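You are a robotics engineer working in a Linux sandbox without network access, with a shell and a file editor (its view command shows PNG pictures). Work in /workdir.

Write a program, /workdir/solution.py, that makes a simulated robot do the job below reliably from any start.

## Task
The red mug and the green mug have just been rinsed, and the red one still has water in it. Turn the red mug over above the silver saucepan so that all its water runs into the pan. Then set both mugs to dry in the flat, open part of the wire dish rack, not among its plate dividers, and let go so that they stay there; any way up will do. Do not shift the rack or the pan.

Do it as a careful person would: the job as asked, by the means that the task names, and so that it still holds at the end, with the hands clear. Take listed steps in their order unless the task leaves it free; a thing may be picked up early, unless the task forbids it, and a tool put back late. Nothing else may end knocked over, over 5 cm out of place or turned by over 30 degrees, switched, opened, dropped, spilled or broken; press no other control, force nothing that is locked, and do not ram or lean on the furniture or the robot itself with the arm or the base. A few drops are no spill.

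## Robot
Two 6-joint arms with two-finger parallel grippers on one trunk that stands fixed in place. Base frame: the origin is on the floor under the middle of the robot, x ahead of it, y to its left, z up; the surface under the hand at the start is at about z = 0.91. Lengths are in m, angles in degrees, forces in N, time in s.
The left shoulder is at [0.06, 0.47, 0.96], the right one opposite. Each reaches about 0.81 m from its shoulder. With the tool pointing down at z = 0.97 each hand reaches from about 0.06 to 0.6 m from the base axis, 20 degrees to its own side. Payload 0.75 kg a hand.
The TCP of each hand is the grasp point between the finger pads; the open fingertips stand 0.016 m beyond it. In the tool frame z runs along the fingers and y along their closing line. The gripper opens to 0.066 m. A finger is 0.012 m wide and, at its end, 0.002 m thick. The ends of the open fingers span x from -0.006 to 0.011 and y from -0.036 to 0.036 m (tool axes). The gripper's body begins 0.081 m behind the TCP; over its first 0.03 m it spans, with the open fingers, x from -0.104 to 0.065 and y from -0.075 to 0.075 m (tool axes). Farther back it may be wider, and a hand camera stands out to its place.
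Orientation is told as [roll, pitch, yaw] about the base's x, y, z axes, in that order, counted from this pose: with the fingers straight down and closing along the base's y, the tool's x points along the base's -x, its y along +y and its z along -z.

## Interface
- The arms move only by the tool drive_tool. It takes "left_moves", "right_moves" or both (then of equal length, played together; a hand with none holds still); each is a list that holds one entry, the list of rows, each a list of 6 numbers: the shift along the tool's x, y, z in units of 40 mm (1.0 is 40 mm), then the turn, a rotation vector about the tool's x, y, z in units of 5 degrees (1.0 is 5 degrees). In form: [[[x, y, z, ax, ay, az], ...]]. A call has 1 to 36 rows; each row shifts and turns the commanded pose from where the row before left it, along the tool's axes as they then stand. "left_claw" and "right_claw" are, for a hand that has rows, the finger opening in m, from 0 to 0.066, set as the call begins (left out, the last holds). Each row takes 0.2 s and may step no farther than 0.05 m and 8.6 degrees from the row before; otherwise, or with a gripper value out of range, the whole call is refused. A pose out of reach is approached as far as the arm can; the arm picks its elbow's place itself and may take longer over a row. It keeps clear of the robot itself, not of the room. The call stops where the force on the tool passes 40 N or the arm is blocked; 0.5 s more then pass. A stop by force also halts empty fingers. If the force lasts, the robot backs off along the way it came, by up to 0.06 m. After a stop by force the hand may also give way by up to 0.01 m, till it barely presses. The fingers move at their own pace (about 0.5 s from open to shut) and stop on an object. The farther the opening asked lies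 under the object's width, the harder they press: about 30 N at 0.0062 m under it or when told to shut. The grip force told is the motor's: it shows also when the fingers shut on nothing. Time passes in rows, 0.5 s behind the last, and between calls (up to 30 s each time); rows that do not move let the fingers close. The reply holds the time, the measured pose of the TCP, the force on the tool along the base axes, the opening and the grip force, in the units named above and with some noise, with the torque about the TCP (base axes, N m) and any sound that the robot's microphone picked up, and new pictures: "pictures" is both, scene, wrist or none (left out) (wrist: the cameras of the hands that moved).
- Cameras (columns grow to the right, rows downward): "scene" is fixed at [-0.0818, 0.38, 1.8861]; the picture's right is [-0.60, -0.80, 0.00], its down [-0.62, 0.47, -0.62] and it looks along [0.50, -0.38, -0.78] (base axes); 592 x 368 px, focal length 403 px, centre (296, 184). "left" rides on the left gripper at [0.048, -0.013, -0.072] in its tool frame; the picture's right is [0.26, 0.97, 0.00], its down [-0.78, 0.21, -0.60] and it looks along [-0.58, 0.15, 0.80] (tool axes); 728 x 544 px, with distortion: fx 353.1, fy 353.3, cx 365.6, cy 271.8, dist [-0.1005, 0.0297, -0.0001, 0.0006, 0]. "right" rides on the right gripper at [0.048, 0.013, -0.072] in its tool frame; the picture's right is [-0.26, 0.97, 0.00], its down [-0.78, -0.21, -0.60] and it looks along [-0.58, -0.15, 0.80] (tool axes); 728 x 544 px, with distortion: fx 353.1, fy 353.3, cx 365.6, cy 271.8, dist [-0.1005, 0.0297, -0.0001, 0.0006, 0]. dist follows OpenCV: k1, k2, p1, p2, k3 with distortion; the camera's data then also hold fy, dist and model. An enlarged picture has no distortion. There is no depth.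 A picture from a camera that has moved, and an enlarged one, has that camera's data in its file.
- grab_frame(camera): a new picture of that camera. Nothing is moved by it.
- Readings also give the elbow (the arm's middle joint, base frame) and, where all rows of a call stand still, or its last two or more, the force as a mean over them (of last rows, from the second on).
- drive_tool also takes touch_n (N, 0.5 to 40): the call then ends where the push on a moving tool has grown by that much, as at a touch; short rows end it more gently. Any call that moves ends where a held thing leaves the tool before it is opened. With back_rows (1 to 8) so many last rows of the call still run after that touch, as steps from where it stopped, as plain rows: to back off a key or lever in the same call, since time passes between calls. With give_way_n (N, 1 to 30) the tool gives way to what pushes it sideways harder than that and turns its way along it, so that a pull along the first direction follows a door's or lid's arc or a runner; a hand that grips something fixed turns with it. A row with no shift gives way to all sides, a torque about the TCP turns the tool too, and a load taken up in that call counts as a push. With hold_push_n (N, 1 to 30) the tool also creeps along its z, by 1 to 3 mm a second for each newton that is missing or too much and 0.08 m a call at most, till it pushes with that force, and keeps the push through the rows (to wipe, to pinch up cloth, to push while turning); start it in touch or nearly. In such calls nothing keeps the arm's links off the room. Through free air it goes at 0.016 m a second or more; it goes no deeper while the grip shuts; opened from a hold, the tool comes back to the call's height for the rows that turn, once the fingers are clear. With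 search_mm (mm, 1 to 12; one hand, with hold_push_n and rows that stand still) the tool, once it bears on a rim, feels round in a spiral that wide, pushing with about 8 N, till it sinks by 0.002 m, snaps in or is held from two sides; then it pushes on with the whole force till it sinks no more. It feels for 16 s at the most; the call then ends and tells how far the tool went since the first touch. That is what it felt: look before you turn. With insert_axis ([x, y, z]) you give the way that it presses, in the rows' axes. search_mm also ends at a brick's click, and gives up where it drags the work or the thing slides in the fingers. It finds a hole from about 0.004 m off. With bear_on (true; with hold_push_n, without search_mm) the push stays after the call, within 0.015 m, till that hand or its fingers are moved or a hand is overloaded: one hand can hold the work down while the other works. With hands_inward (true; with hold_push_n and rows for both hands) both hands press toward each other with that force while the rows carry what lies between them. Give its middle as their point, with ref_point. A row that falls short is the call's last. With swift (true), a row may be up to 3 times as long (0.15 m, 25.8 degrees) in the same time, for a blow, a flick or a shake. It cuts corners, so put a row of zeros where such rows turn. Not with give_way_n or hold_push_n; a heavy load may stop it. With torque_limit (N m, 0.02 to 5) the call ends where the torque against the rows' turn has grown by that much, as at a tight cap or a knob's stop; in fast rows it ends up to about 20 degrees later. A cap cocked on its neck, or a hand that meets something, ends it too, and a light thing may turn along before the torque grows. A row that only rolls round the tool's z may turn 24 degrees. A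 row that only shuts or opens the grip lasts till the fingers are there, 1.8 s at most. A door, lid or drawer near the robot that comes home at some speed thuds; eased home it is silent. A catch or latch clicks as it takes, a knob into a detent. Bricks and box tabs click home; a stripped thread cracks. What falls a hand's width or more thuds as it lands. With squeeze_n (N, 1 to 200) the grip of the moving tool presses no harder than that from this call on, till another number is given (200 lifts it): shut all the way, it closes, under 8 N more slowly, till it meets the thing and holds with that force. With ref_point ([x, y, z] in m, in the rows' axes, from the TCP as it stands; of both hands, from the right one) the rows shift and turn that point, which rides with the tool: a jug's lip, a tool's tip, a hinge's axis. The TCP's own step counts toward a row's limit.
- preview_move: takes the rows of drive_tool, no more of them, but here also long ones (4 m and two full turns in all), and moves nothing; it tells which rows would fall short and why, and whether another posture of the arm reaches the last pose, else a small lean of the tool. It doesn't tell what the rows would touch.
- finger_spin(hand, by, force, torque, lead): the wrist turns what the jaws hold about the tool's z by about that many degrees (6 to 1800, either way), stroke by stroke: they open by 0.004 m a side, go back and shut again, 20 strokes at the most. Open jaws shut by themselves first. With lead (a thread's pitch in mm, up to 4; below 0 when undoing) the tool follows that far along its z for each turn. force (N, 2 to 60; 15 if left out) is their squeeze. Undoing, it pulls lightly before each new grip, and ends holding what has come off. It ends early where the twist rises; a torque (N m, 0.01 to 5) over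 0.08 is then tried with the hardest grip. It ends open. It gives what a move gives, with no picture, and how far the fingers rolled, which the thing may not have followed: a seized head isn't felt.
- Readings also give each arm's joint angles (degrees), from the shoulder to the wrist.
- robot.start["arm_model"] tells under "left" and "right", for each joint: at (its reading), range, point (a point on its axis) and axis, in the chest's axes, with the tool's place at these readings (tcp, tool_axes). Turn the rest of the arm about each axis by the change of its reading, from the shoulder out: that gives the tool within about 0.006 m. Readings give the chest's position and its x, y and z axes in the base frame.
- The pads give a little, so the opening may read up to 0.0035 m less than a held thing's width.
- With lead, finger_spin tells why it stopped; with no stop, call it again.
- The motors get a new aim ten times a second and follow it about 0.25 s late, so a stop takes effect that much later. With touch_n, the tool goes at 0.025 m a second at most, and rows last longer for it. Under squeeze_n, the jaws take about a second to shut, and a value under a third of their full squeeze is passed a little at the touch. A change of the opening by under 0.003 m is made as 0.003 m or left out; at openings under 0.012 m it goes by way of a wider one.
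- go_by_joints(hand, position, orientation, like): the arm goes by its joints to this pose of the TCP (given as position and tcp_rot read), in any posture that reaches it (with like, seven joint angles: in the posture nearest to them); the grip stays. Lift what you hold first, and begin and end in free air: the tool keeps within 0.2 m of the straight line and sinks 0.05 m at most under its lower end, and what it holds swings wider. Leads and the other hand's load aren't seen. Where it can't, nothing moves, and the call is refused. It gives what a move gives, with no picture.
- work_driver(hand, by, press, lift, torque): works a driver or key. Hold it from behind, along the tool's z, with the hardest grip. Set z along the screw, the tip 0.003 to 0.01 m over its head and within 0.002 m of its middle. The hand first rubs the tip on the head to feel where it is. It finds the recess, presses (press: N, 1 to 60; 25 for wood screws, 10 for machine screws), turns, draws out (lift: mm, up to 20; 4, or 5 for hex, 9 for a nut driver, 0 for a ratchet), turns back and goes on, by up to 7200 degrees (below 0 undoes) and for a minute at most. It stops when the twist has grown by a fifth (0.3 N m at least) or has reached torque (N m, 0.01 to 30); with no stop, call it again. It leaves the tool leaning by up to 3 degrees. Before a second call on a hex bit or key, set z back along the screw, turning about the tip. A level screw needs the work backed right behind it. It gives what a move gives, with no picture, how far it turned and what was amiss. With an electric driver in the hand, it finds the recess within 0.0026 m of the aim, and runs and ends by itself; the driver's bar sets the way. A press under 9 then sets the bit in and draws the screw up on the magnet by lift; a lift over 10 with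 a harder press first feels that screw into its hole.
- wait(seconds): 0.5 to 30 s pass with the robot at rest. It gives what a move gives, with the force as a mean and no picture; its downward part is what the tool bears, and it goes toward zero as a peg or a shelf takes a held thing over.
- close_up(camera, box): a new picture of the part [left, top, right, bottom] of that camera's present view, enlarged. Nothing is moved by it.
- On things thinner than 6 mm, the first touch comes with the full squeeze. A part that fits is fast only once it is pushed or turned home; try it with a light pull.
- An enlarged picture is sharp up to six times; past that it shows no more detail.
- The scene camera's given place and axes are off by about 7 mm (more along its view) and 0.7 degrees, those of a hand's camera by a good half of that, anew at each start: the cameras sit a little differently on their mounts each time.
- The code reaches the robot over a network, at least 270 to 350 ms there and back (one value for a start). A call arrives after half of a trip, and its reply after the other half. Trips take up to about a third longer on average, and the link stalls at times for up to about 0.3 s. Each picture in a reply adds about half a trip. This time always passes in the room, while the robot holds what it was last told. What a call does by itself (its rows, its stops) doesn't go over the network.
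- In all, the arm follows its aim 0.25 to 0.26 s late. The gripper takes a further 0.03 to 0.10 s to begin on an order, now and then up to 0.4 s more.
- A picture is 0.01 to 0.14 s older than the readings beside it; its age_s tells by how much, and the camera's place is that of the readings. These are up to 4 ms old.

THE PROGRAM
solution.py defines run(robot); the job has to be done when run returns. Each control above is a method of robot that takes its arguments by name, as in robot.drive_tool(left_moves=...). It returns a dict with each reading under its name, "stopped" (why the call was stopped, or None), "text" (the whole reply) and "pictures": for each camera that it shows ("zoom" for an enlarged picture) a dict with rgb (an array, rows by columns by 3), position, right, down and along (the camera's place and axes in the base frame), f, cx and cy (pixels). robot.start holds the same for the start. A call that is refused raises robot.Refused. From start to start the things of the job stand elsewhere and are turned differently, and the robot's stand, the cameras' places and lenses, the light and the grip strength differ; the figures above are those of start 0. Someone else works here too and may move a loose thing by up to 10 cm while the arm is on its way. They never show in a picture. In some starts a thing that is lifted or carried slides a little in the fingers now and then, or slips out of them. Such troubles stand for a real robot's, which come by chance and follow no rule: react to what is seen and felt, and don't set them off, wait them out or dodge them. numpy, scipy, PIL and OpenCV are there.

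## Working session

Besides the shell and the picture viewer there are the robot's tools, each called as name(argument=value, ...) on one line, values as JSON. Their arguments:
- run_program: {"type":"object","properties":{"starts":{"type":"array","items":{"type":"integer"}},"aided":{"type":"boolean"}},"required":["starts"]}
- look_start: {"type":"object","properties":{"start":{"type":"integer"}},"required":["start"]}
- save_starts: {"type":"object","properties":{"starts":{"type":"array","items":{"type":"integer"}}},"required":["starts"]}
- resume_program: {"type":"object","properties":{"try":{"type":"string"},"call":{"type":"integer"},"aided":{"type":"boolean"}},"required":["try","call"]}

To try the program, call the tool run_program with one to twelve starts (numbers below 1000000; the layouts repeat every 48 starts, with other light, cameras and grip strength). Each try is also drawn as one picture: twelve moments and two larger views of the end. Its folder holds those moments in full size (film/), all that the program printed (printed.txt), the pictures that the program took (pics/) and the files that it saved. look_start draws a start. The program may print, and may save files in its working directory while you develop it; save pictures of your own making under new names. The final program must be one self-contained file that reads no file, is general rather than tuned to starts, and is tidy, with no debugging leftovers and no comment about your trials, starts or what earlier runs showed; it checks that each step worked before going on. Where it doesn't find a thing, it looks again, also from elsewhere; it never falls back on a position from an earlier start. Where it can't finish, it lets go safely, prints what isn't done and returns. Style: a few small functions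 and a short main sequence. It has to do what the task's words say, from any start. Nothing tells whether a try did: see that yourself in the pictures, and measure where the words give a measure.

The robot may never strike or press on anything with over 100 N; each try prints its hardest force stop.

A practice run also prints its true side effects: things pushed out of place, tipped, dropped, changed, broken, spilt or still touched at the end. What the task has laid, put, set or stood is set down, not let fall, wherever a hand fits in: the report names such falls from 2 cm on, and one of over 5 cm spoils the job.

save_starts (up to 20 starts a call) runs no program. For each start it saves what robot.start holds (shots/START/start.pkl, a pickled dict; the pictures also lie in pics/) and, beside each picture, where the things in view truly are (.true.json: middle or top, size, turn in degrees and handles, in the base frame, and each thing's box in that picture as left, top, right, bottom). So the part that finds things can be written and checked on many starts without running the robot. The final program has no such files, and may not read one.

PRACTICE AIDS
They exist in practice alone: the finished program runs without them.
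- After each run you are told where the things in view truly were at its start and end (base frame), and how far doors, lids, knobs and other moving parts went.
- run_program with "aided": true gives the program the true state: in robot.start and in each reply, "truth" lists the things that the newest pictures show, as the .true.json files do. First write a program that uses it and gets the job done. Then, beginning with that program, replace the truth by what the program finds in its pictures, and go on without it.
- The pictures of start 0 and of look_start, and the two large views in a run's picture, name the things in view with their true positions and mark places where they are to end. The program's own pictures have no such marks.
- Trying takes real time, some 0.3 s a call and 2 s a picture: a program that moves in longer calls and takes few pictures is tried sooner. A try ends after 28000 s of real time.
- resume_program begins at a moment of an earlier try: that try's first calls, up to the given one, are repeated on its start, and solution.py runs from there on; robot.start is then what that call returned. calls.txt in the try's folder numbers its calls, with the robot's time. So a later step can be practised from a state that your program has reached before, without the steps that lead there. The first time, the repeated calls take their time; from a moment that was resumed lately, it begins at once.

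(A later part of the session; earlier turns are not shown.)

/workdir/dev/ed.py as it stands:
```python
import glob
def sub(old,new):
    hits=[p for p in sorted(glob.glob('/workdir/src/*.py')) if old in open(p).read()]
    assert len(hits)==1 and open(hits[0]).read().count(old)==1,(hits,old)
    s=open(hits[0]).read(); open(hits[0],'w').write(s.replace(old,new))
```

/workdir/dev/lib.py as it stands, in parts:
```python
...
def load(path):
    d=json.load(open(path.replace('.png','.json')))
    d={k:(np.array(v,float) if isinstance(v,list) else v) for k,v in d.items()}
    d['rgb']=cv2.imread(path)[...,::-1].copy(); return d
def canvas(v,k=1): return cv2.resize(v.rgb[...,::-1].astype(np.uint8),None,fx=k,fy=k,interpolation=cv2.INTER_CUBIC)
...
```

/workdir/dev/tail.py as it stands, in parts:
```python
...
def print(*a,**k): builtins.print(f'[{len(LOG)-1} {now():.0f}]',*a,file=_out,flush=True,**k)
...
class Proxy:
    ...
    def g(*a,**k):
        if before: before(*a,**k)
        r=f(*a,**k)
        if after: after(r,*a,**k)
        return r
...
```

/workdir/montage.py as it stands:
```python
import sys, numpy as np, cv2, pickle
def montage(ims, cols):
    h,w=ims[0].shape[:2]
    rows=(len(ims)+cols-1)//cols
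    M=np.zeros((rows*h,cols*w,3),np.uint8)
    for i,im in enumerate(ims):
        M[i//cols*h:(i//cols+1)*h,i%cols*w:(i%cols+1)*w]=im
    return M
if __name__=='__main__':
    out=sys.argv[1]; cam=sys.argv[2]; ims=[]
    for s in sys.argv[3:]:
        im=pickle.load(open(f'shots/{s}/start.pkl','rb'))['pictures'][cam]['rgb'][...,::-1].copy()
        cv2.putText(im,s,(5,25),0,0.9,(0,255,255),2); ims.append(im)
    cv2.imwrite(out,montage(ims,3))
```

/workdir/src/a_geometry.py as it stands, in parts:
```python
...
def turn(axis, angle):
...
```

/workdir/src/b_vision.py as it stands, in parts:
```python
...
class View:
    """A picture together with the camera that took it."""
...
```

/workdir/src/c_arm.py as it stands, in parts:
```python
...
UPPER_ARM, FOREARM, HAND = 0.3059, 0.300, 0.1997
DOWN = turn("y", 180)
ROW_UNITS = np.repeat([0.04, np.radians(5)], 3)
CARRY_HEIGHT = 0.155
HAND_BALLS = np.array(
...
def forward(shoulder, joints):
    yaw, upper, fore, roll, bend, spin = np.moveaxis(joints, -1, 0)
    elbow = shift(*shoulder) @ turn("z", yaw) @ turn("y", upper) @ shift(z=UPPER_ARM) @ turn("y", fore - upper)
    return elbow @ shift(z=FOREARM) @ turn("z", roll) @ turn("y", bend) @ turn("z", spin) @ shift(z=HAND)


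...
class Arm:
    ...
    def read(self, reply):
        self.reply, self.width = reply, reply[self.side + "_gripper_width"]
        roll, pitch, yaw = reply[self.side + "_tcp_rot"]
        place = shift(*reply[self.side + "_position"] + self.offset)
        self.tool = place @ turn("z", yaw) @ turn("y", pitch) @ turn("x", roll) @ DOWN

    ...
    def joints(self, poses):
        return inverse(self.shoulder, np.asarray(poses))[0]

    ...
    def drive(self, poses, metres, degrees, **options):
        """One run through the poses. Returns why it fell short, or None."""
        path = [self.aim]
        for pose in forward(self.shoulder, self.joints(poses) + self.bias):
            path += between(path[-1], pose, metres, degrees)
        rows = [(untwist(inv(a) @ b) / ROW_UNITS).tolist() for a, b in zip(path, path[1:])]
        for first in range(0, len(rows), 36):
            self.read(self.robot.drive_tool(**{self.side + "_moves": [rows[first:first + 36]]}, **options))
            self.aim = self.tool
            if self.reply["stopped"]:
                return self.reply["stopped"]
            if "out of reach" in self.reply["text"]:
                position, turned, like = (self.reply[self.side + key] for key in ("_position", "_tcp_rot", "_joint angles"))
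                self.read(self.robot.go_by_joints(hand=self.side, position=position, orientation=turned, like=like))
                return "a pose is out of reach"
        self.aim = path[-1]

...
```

```bash
cd /workdir; for d in $(ls -d runs/* | tail -2); do echo "## $d"; grep -v "locate dish\|locate sauce" $d/out.txt | cut -c1-200 | head -60; done
```

```text
## runs/023_start1041
[0 320] resumed /workdir/runs/020_start1041 [128]
[0 320] align left [-13. -18.  -8.] 
[0 320] align right [-15. -22.  -4.] 
[3 330] locate green mug 0.11 (0.533 0.309 0.934 h-67 t0) T(0.548 0.323 0.933 h-67 t0) tilt0 m=(171, 187)
[4 330] locate red mug 0.11 None T[0.404, 0.164, 0.941] yaw-65.0 tilt89 mine [0.325 0.047 0.958] axis -6 m=(22, 84)
[6 330] locate red mug 0.07 (0.336 0.145 0.949 h-66 t90) T[0.404, 0.164, 0.941] yaw-65.0 tilt89 mine [0.386 0.149 0.939] axis 24 m=(81, 170)
[8 342] locate red mug 0.12 (0.345 0.148 0.949 h-63 t90) T[0.404, 0.164, 0.941] yaw-65.0 tilt89 mine [0.394 0.155 0.939] axis 27 m=(84, 172)
[8 342] plan [ 1.2  0.3  1.5  2.8  1.7  1.1  2.6 -2.1  1.2] [-170.      0.86  -45.14    0.01    3.4     0.02    0.02  163.89    0.      0.      6.04] 0.77
[8 342] plan [ 1.2 -0.2  0.6  2.4  4.9 -4.   2.9 -2.   1.2] [-8.78  0.7  60.    0.06 12.88  0.13  0.02 38.32  0.03  5.39 27.06] 2.67
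[8 342] plan [10.6 10.8  2.7  2.8  1.7  1.1  2.6 -2.1  1.2] [-170.      0.29  -45.2     0.      0.63    0.27    0.05 -130.42    0.01    3.7    14.82] 0.18
[8 342] plan [ 6.8  5.3  2.9  2.8  4.9 -3.9  2.9 -2.1  1.2] [ 170.     -0.6   -60.      0.      0.      0.3     0.05 -141.37    0.02    1.32    5.24] 0.57
[8 342] plan [2.1 2.5 1.8 1.2 7.7 3.4 2.6 1.5 6.4] [  0.31   0.17  42.65  -0.31  -4.28 -88.89  -0.15 -51.77] 0.25
[8 342] == drag left
[11 362]   confirm [ 2.6 -4.3  6.3] (0.339 0.139 0.949 h-62 t86) m=(104, 182)
[13 365]   confirm [-3.8 -1.  -7.1] (0.335 0.138 0.943 h-62 t87) m=(77, 198)
[15 368]   confirm [-0.2 -0.2 -0.7] (0.335 0.138 0.942 h-63 t87) m=(81, 209)
[20 375]   lowered [ 0.8  0.9 -4.4] [ 2.7 -0.6 11.6] [7.4, -6.7, 19.1] 
[22 380] Setback: the fallen red mug had to be turned first
[24 389] locate green mug 0.11 (0.533 0.309 0.934 h-67 t0) T(0.548 0.323 0.933 h-67 t0) tilt0 m=(171, 188)
[25 389] locate red mug 0.11 (0.299 0.133 0.949 h-27 t90) T[0.354, 0.181, 0.941] yaw-26.0 tilt89 mine [0.336 0.167 0.941] axis 63 m=(100, 173)
[27 399] locate red mug 0.12 (0.307 0.136 0.949 h-25 t90) T[0.354, 0.181, 0.941] yaw-26.0 tilt89 mine [0.342 0.172 0.939] axis 65 m=(68, 190)
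[27 399] plan [1.8 1.4 2.4 2.8 6.7 2.7 2.6 0.8 5.6] [-109.73   -0.72  -39.58    0.      0.17    0.05    0.   -155.7     0.01    1.54    6.07] 1.41
[27 399] == pick_up left
[30 412]   confirm [ 7.5  7.1 -7.5] (0.306 0.140 0.939 h-26 t88) m=(112, 177)
[32 415]   confirm [ 0.2 -2.  -0.1] (0.307 0.137 0.938 h-25 t88) m=(108, 158)
[34 417]   confirm [-0.1 -1.1 -0.3] (0.308 0.135 0.939 h-25 t89) m=(89, 160)
[41 429]   grasp slid 14.3 tip(lean -40 t -7.9 r -36.0 z 77.3) tip(lean -41 t -0.0 r -37.5 z 87.4) w 0.0053 (0.321 0.127 1.051 h-22 t93) T[0.357, 0.182, 1.05] yaw-26.0 tilt89 mine [0.35  0.166 1.036] 
[41 429] plan [1.6 1.1 2.  2.8] [   0.02   -0.   -161.48    0.      0.      0.  ] 0.85
[45 436] locate green mug 0.11 (0.533 0.309 0.934 h-67 t0) T(0.548 0.323 0.933 h-67 t0) tilt0 m=(171, 186)
[46 436]   grasp slid 27.8 tip(lean -41 t -0.0 r -37.5 z 87.4) tip(lean -27 t -3.0 r -35.8 z 81.0) w 0.0042 (0.546 0.181 1.073 h-48 t17) T(0.547 0.195 1.071 h-57 t0) tilt18 m=(72, 159)
[46 436] plan [2.  1.6 1.8 2.7] [   0.02   -0.01 -150.98    0.      0.      5.71] 0.87
[51 446] locate green mug 0.11 (0.533 0.309 0.934 h-67 t0) T(0.548 0.323 0.933 h-67 t0) tilt0 m=(171, 186)
[52 446]   grasp slid 21.4 tip(lean -27 t -3.0 r -35.8 z 81.0) tip(lean -24 t 4.0 r -38.5 z 93.2) w 0.0042 (0.525 0.155 1.060 h-39 t13) T(0.525 0.191 1.067 h-54 t0) tilt5 m=(61, 152)
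[52 446] plan [2.1 1.8 1.7 2.7] [  0.01  -0.   143.21   0.     0.    16.43] 0.90
[53 460] STOP None ['left hand out of reach, approached as far as the arm can: row 31 (row 31: joint 5 at its end (1 is at the shoulder); short by 0.005 m and 5.0 degrees)']
[55 462] STOP None ['left hand out of reach, approached as far as the arm can: row 1 (row 1: joint 5 at its end (1 is at the shoulder); short by 0.009 m and 2.0 degrees)']
[57 464] STOP None ['left hand out of reach, approached as far as the arm can: row 1 (row 1: joint 5 at its end (1 is at the shoulder); short by 0.006 m and 2.0 degrees)']
[59 466] STOP None ['left hand out of reach, approached as far as the arm can: row 1 (row 1: joint 5 at its end (1 is at the shoulder); short by 0.007 m and 3.0 degrees)']
[61 469] STOP None ['left hand out of reach, approached as far as the arm can: row 1 (row 1: joint 5 at its end (1 is at the shoulder); short by 0.006 m and 2.0 degrees)']
[63 471] STOP None ['left hand out of reach, approached as far as the arm can: row 1 (row 1: joint 5 at its end (1 is at the shoulder); short by 0.008 m and 3.0 degrees)']
[64 472] Setback: a pose is out of reach
[64 472] plan [2.  1.7 1.8 2.7] [  0.01  -0.   143.12   0.     0.    16.78] 0.90
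[65 474] STOP None ['left hand out of reach, approached as far as the arm can: row 1 (row 1: joint 5 at its end (1 is at the shoulder); short by 0.015 m and 0.0 degrees)']
[67 476] STOP None ['left hand out of reach, approached as far as the arm can: row 1 (row 1: joint 5 at its end (1 is at the shoulder); short by 0.018 m and 2.0 degrees)']
[69 479] STOP None ['left hand out of reach, approached as far as the arm can: row 1 (row 1: joint 5 at its end (1 is at the shoulder); short by 0.019 m and 3.0 degrees)']
[71 481] STOP None ['left hand out of reach, approached as far as the arm can: row 1 (row 1: joint 5 at its end (1 is at the shoulder); short by 0.02 m and 5.0 degrees)']
[73 483] STOP None ['left hand out of reach, approached as far as the arm can: row 1 (row 1: joint 5 at its end (1 is at the shoulder); short by 0.013 m and 4.0 degrees)']
[75 485] STOP None ['left hand out of reach, approached as far as the arm can: row 1 (row 1: joint 5 at its end (1 is at the shoulder); short by 0.014 m and 5.0 degrees)']
[76 486] Setback: a pose is out of reach
[76 486] plan [1.6 2.  1.9 2.8] [   0.02   -0.01 -154.34    0.      0.     11.8 ] 0.90
[77 488] STOP None ['left hand out of reach, approached as far as the arm can: row 1 (row 1: joint 5 at its end (1 is at the shoulder); short by 0.019 m and 0.0 degrees)']
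[79 491] STOP None ['left hand out of reach, approached as far as the arm can: row 1 (row 1: joint 5 at its end (1 is at the shoulder); short by 0.019 m and 2.0 degrees)']
[81 493] STOP None ['left hand out of reach, approached as far as the arm can: row 1 (row 1: joint 5 at its end (1 is at the shoulder); short by 0.02 m and 3.0 degrees)']
[83 495] STOP None ['left hand out of reach, approached as far as the arm can: row 1 (row 1: joint 5 at its end (1 is at the shoulder); short by 0.019 m and 5.0 degrees)']
[85 497] STOP None ['left hand out of reach, approached as far as the arm can: row 1 (row 1: joint 5 at its end (1 is at the shoulder); short by 0.01 m and 2.0 degrees)']
[87 500] STOP None ['left hand out of reach, approached as far as the arm can: row 1 (row 1: joint 5 at its end (1 is at the shoulder); short by 0.01 m and 3.0 degrees)']
[88 501] Setback: a pose is out of reach
[88 501] plan [2.1 1.7 1.9 2.8] [  0.01  -0.   149.58   0.     0.    17.41] 0.92
[89 503] STOP None ['left hand out of reach, approached as far as the arm can: row 1 (row 1: joint 5 at its end (1 is at the shoulder); short by 0.02 m and 0.0 degrees)']
[91 505] STOP None ['left hand out of reach, approached as far as the arm can: row 1 (row 1: joint 5 at its end (1 is at the shoulder); short by 0.021 m and 2.0 degrees)']
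## runs/024_start23
[0 112] resumed /workdir/runs/019_start23 [33]
[0 112] align left [-18.   4.  -1.] 
[0 112] align right [-10.  -0.  -1.] 
[2 120] locate green mug 0.11 (0.317 0.213 0.949 h37 t90) T[0.369, 0.177, 0.941] yaw36.0 tilt89 mine [0.359 0.185 0.94 ] axis -53 m=(72, 163)
[4 129] locate green mug 0.12 (0.315 0.223 0.949 h37 t90) T[0.369, 0.177, 0.941] yaw36.0 tilt89 mine [0.357 0.196 0.94 ] axis -53 m=(88, 161)
[4 129] plan [ 1.6  1.2  1.5  2.8  1.  -1.4  2.5 -1.1  3.7] [ 40.64   0.18  60.     0.07   9.99   0.02  -0.   -61.19   0.03   1.29   1.06] 1.42
[4 129] plan [ 0.1 -0.5  0.7  2.7  1.9  0.1  2.5 -1.9  3.7] [-58.15   0.38  58.85   0.03  17.61   0.15  -0.02  30.63   0.01   7.06  17.72] 2.69
[4 129] plan [ 3.3  5.6  2.4  2.6  0.8 -1.4  2.4 -1.   3.7] [-142.63   -0.04  -60.      0.11    0.55    0.31    0.13 -128.33    0.      6.87    0.03] 1.18
[4 129] plan [ 1.6  3.   2.6  2.7  2.6  0.3  2.7 -1.4  3.4] [132.06  -1.   -25.8    0.    15.39   0.3   -0.1  152.82   0.08   5.71  16.29] 0.72
[4 129] plan [2.4 2.5 2.3 3.5 3.4 2.6 2.7 1.9 5.4] [  0.34   0.17 -73.77  -0.65  -1.13  -2.99   0.41  59.68] 0.14
[4 129] == drag left
[6 156]   confirm [-1.3  7.   2.4] (0.315 0.219 0.954 h38 t91) m=(94, 174)
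[8 159]   confirm [-3.2  0.3 -7.9] (0.312 0.220 0.945 h38 t91) m=(79, 194)
[12 163]   confirm [-0.1 -1.1 -0.2] (0.312 0.219 0.944 h37 t90) m=(84, 205)
[17 171]   lowered [-1.4 -1.1  0.7] [-0.6 -3.1  4.6] [7.0, -8.8, 13.8] 
[19 179] Setback: the fallen green mug had to be turned first
[22 194] locate green mug 0.11 (0.380 0.215 0.949 h-25 t90) T[0.385, 0.165, 0.941] yaw-22.0 tilt89 mine [0.374 0.165 0.94 ] axis -115 m=(60, 168)
[24 203] locate green mug 0.12 (0.373 0.228 0.949 h-22 t90) T[0.385, 0.165, 0.941] yaw-22.0 tilt89 mine [0.369 0.179 0.938] axis -112 m=(89, 174)
[24 203] plan [1.3 0.8 1.8 2.8 4.6 1.3 2.7 0.6 3.3] [-152.97   -0.56  -57.39    0.09   14.5    -0.11   -0.01  102.43    0.01    0.4    13.94] 1.93
[24 203] == pick_up left
[26 222] STOP None ['left hand out of reach, approached as far as the arm can: row 22 (row 22: joint 6 at its end (1 is at the shoulder); short by 0.004 m and 3.0 degrees)']
[28 224] STOP None ['left hand out of reach, approached as far as the arm can: row 1 (row 1: joint 6 at its end (1 is at the shoulder); short by 0.009 m and 3.0 degrees)']
[31 226]   confirm [0.1 0.9 9.6] (0.374 0.218 0.959 h-21 t90) m=(88, 163)
[34 230]   confirm [ 0.6 -0.4 -2.3] (0.375 0.218 0.957 h-21 t90) m=(91, 157)
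[39 236]   confirm [ 0.4 -0.7 -1.5] (0.375 0.217 0.955 h-21 t90) m=(85, 159)
[43 246] STOP stopped in row 18 (left hand): the held thing left the tool; the commanded pose is now the measured one []
[43 246] Setback: the mug is not in the fingers
[47 265] locate green mug 0.11 None T[0.416, 0.218, 0.96] yaw-59.0 tilt52 mine [0.374 0.165 0.938] axis -115 m=(27, 169)
[49 265] locate green mug 0.07 (0.844 0.451 0.949 h179 t90) T[0.416, 0.218, 0.96] yaw-59.0 tilt52 mine [0.83  0.404 0.962] axis -91 m=(56, 208)
[52 278] locate green mug 0.12 None T[0.416, 0.218, 0.96] yaw-59.0 tilt52 mine [0.83  0.404 0.962] axis -91 m=(47, 198)
[52 278] Setback: the green mug is not where it was
[55 289] locate green mug 0.11 (0.845 0.454 0.949 h-180 t90) T[0.416, 0.218, 0.96] yaw-59.0 tilt52 mine [0.832 0.407 0.962] axis -90 m=(58, 207)
[58 299] locate green mug 0.12 None T[0.416, 0.218, 0.96] yaw-59.0 tilt52 mine [0.832 0.407 0.962] axis -90 m=(47, 199)
[58 299] Setback: the green mug is not where it was
[61 310] locate green mug 0.11 (0.846 0.454 0.949 h180 t90) T[0.416, 0.218, 0.96] yaw-59.0 tilt52 mine [0.832 0.407 0.962] axis -90 m=(56, 208)
[64 320] locate green mug 0.12 None T[0.416, 0.218, 0.96] yaw-59.0 tilt52 mine [0.832 0.407 0.962] axis -90 m=(44, 201)
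[64 320] Setback: the green mug is not where it was
[67 331] locate green mug 0.11 (0.846 0.454 0.949 h-180 t90) T[0.416, 0.218, 0.96] yaw-59.0 tilt52 mine [0.832 0.407 0.962] axis -90 m=(61, 208)
[70 342] locate green mug 0.12 None T[0.416, 0.218, 0.96] yaw-59.0 tilt52 mine [0.832 0.407 0.962] axis -90 m=(48, 200)
[70 342] Setback: the green mug is not where it was
[73 352] locate green mug 0.11 (0.846 0.454 0.949 h180 t90) T[0.416, 0.218, 0.96] yaw-59.0 tilt52 mine [0.832 0.407 0.962] axis -90 m=(57, 208)
[76 363] locate green mug 0.12 None T[0.416, 0.218, 0.96] yaw-59.0 tilt52 mine [0.832 0.407 0.962] axis -90 m=(50, 202)
[76 363] Setback: the green mug is not where it was
[76 363] rack_mugs False
[78 373] clear_hands True
[78 373] END cpu 42
```

```bash
cd /workdir; grep -v "locate dish\|locate sauce\|STOP None" runs/023_start1041/out.txt | cut -c1-200 | tail -n +38 | head -40; python - <<'E'
exec(open('/workdir/dev/lib.py').read())
for run,rng in (('023_start1041',range(41,68)),('024_start23',range(24,32))):
    L=pickle.load(open(f'runs/{run}/log.pkl','rb'))
    for i in rng:
        n,k,r=L[i]
        if 'left_joint angles' in r: print(i,n,len(k['left_moves'][0]) if 'left_moves' in k else '',r['left_joint angles'],r['left_position'],r['left_tcp_rot'])
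L=pickle.load(open(f'runs/020_start1041/log.pkl','rb')); print(L[0][2]['arm_model']['left']['range'])
E
```

```text
[76 486] plan [1.6 2.  1.9 2.8] [   0.02   -0.01 -154.34    0.      0.     11.8 ] 0.90
[88 501] Setback: a pose is out of reach
[88 501] plan [2.1 1.7 1.9 2.8] [  0.01  -0.   149.58   0.     0.    17.41] 0.92
[100 515] Setback: a pose is out of reach
[100 515] plan [2.4 1.8 1.8 2.7] [  0.01   0.   148.3    0.     0.    17.1 ] 0.92
[112 530] Setback: a pose is out of reach
[112 530] plan [1.7 1.9 2.1 2.8] [   0.02   -0.01 -155.86    0.      0.     13.46] 0.91
[124 544] Setback: a pose is out of reach
[124 544] rack_mugs False
[124 544] plan [8.6 6.5 2.  2.7] [   0.31    0.05 -153.27    0.      0.      3.44] 0.02
[136 558] Setback: a pose is out of reach
[136 558] plan [8.7 6.7 1.9 2.7] [   0.31    0.05 -151.62    0.      0.      1.82] 0.01
[148 573] Setback: a pose is out of reach
[148 573] plan [8.6 6.4 1.8 2.7] [   0.31    0.05 -154.87    0.      0.      0.95] 0.01
[160 588] Setback: a pose is out of reach
[160 588] plan [8.6 6.5 1.9 2.7] [   0.31    0.05 -153.94    0.      0.      2.26] 0.01
[176 608] locate green mug 0.11 (0.533 0.309 0.934 h-69 t0) T(0.548 0.323 0.933 h-67 t0) tilt0 m=(171, 188)
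[177 608]   grasp slid 12.1 tip(lean -24 t 4.0 r -38.5 z 93.2) tip(lean -20 t 1.9 r -37.6 z 84.0) w 0.0038 (0.318 0.052 1.073 h-68 t6) T(0.325 0.080 1.077 h-80 t0) tilt9 m=(73, 179)
[177 608] plan [8.6 6.3 1.7 2.7] [   0.31    0.05 -152.81    0.      0.      2.08] 0.01
[182 621] locate green mug 0.11 (0.533 0.309 0.934 h-68 t0) T(0.548 0.323 0.933 h-67 t0) tilt0 m=(171, 186)
[183 621]   grasp slid 5.5 tip(lean -20 t 1.9 r -37.6 z 84.0) tip(lean -21 t 1.5 r -36.5 z 82.0) w 0.004 (0.317 0.056 1.070 h-66 t2) T(0.325 0.078 1.071 h-79 t0) tilt5 m=(74, 164)
[183 621] == put_down left
[193 644]   lowered [ 3.5  1.2 -3.6] [2.5 2.6 9.9] [-1.9, 1.7, 18.6] (0.319 0.049 0.907 h-67 t2)
[199 668] locate red mug 0.11 (0.306 0.055 0.910 h-83 t0) T(0.326 0.071 0.909 h-80 t0) tilt0 m=(110, 176)
[199 668] clear_hands True
[199 668] END cpu 57
42 drive_tool 23 [36.2, 13.7, 0.0, 59.8, -24.7, 72.1, -151.9] [0.5303, 0.2245, 1.1746] [-7.7, 41.6, 168.7]
47 drive_tool 6 [31.9, 14.3, 0.0, 56.9, -10.9, 78.7, -151.3] [0.5167, 0.2295, 1.1632] [5.6, 31.5, 179.2]
48 drive_tool 2 [31.7, 14.3, 0.0, 56.8, -10.6, 78.7, -151.3] [0.5169, 0.2299, 1.1636] [5.9, 31.4, 179.4]
53 drive_tool 36 [27.2, 18.1, 0.0, 42.8, -9.0, 125.8, -46.4] [0.4163, 0.3156, 1.1762] [0.9, 10.0, -68.6]
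54 go_by_joints  [27.1, 18.4, 0.0, 42.9, -8.8, 125.8, -46.4] [0.4174, 0.3146, 1.1737] [0.5, 10.1, -68.7]
55 drive_tool 36 [27.1, 18.4, 0.0, 43.0, -8.7, 125.8, -46.3] [0.4175, 0.3144, 1.1724] [0.3, 10.3, -68.7]
56 go_by_joints  [27.1, 18.6, 0.0, 43.5, -8.7, 125.6, -46.0] [0.4181, 0.3142, 1.1693] [0.0, 10.7, -68.4]
57 drive_tool 36 [27.1, 18.6, 0.0, 43.6, -8.1, 125.6, -45.0] [0.4176, 0.3125, 1.1689] [-0.2, 10.4, -67.8]
58 go_by_joints  [27.1, 19.0, 0.0, 43.6, -8.1, 125.6, -45.0] [0.4186, 0.312, 1.1657] [-0.6, 10.7, -67.9]
59 drive_tool 36 [27.1, 19.1, 0.0, 44.2, -7.2, 125.6, -42.5] [0.4171, 0.31, 1.1632] [-1.1, 10.7, -65.9]
60 go_by_joints  [27.1, 19.4, 0.0, 44.2, -7.2, 125.6, -42.4] [0.4183, 0.3096, 1.1605] [-1.3, 11.0, -65.9]
61 drive_tool 36 [27.1, 19.4, 0.0, 44.9, -6.4, 125.6, -40.4] [0.4166, 0.3076, 1.1574] [-1.9, 11.1, -64.3]
62 go_by_joints  [27.1, 19.8, 0.0, 44.9, -6.3, 125.6, -40.3] [0.4178, 0.3071, 1.1544] [-2.2, 11.4, -64.3]
63 drive_tool 36 [27.1, 19.8, 0.0, 45.2, -5.4, 125.6, -37.7] [0.4167, 0.3046, 1.153] [-2.5, 11.2, -62.2]
64 go_by_joints  [27.1, 20.3, 0.0, 45.3, -5.3, 125.6, -37.7] [0.4177, 0.3039, 1.1491] [-2.9, 11.7, -62.3]
65 drive_tool 36 [27.1, 20.3, 0.0, 45.4, -5.3, 125.6, -37.7] [0.4178, 0.3039, 1.1487] [-3.0, 11.8, -62.3]
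66 go_by_joints  [27.1, 20.6, 0.0, 45.4, -5.3, 125.6, -37.7] [0.4187, 0.3033, 1.1466] [-3.2, 12.1, -62.4]
67 drive_tool 36 [27.1, 20.7, 0.0, 45.4, -5.3, 125.7, -37.5] [0.4184, 0.3031, 1.1464] [-3.3, 12.1, -62.3]
25 drive_tool 36 [69.4, 11.3, 0.0, 85.2, -53.0, 95.3, -123.6] [0.3437, 0.1674, 1.0916] [-44.7, 34.6, 151.9]
26 drive_tool 27 [82.6, 12.2, 0.0, 90.1, -73.1, 89.7, -175.1] [0.3016, 0.0948, 1.1202] [-73.3, -7.5, 98.6]
27 go_by_joints  [82.6, 12.2, 0.0, 90.3, -72.9, 89.7, -175.1] [0.3011, 0.0948, 1.1178] [-73.1, -7.7, 98.6]
28 drive_tool 6 [82.6, 12.3, 0.0, 90.3, -72.9, 89.7, -175.1] [0.3011, 0.0948, 1.1176] [-73.1, -7.8, 98.6]
29 go_by_joints  [82.6, 12.4, 0.0, 90.3, -72.7, 89.7, -175.1] [0.3008, 0.0947, 1.1162] [-72.9, -7.8, 98.6]
30 drive_tool 4 [83.6, 20.2, 0.0, 102.1, -73.9, 84.0, -158.9] [0.2945, 0.0927, 1.0026] [-72.9, -10.4, 96.8]
[[-175.0, 175.0], [-104.0, 70.0], [0.0, 0.0], [2.0, 178.0], [-175.0, 175.0], [-105.0, 126.0], [-175.0, 175.0]]
```

```bash
cd /workdir; python - <<'E'
exec(open('dev/ed.py').read())
sub('''        path = [self.aim]
        for pose in forward(self.shoulder, self.joints(poses) + self.bias):''','''        path, joints = [self.aim], np.unwrap(self.joints([self.aim, *poses]), period=360, axis=0)[1:] + self.bias
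        for pose in forward(self.shoulder, np.clip(joints, -JOINT_ENDS, JOINT_ENDS)):''')
sub('''DOWN = turn("y", 180)
''','''DOWN = turn("y", 180)
JOINT_ENDS = np.array([174, 180, 360, 174, 125, 174])
''')
E
python - <<'E'
exec(open('/workdir/dev/lib.py').read())
ims=[]
for run,i in (('024_start23',47),('024_start23',49),('024_start23',52),('019_start7',58)):
    L=pickle.load(open(f'runs/{run}/log.pkl','rb')); p=next(iter(L[i][2]['pictures'].values())); im=canvas(View(p)); ims.append(cv2.resize(im,(int(500*im.shape[1]/im.shape[0]),500)))
W=max(i.shape[1] for i in ims); ims=[np.pad(i,((0,0),(0,W-i.shape[1]),(0,0))) for i in ims]
cv2.imwrite('v/g.png',np.vstack([np.hstack(ims[:2]),np.hstack(ims[2:])]))
E
cat dev/t_reg.py dev/t_neg.py
```

```text
exec(open('/workdir/dev/lib.py').read())
import re
OLD={}
for f in sorted(glob.glob('old/v18/[ab]_*.py')): exec(open(f).read(),OLD)
for run in sys.argv[1:]:
    L=pickle.load(open(f'{run}/log.pkl','rb')); o=[]
    for l in open(f'{run}/out.txt'):
        m=re.match(r'\[(\d+) \d+\] locate (\w+ mug) (\S+) (None|\(\S+ \S+ \S+ h\S+ t0\)) T\((\S+) (\S+) (\S+) h(\S+) t0\) tilt(\d+)',l)
        if not m or int(m[1])>170 or (m[4]=='None' and len(o)>16): continue
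        p=list(L[int(m[1])][2]['pictures'].values())[0]; near=upright(float(m[5])+0.01,float(m[6])-0.01,float(m[8])+90,float(m[7]))
        a=OLD['locate_mug'](OLD['View'](p),near,float(m[3]),m[2]); b=locate_mug(View(p),near,float(m[3]),m[2])
        if a is None or b is None: o.append(f'{m[1]}:{a is not None}/{b is not None}{"" if b is None else "F"*int(fallen(b))}')
        else: o.append(f'{m[1]}:{apart(a,b)*1000:.0f},{wrap(heading(a)-float(m[8])):.0f}/{wrap(heading(b)-float(m[8])):.0f}'+'F'*int(fallen(b)))
    print(run[5:],*o,flush=True)
exec(open('/workdir/dev/lib.py').read())
D=pickle.load(open('dev/survey.pkl','rb'))
for s,d in D.items():
    tr=d['truth']; o=[]
    for c in('red','green'):
        for key,v in(('z',View(d['zooms'][3])),('h',View(d['lrack']))):
            P,S=search_mug(v,c,upright(0.7,0.2),0.35); S[norm(P[:,:2,3]-tr[c][:2,3],axis=1)<0.12]=0
            T=P[S.argmax()]; T2,m,n=fit_mug(v,c,T,[0.02,0.02,0.02,3,3,0.01]); o.append(f'{c[0]}{key} {S.max():.2f} {m}/{n}')
    o.append('||')
    if d['zend'] is not None:
      for t in d['tend']:
        if t['name']=='mug' and t['centre'][2]>0.97 and t['centre'][1]>-0.3:
            P0=upright(*t['centre'][:2],t['yaw'],COUNTER+RACK_FLOOR)@shift(-0.019)
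            for key in('zend','lend'):
                v=View(d[key]); r=[]
                for c in('red','green'):
                    P,S=search_mug(v,c,P0,0.05); T,m,n=fit_mug(v,c,P[S.argmax()],[0.02,0.02,0.02,3,3,0.01]); r.append((S.max(),c,m,n,T))
                sc,c,m,n,T=max(r,key=lambda x:x[0]); T,_=aim_handle(v,c,onto_plane(v,T,MUG_H,P0[2,3])); o.append(f'{c[0]}{key[0]} {sc:.2f} {m}/{n} {diff(T,P0)[[0,1,3]]}')
    print(s,*o,sep=' | ')
```

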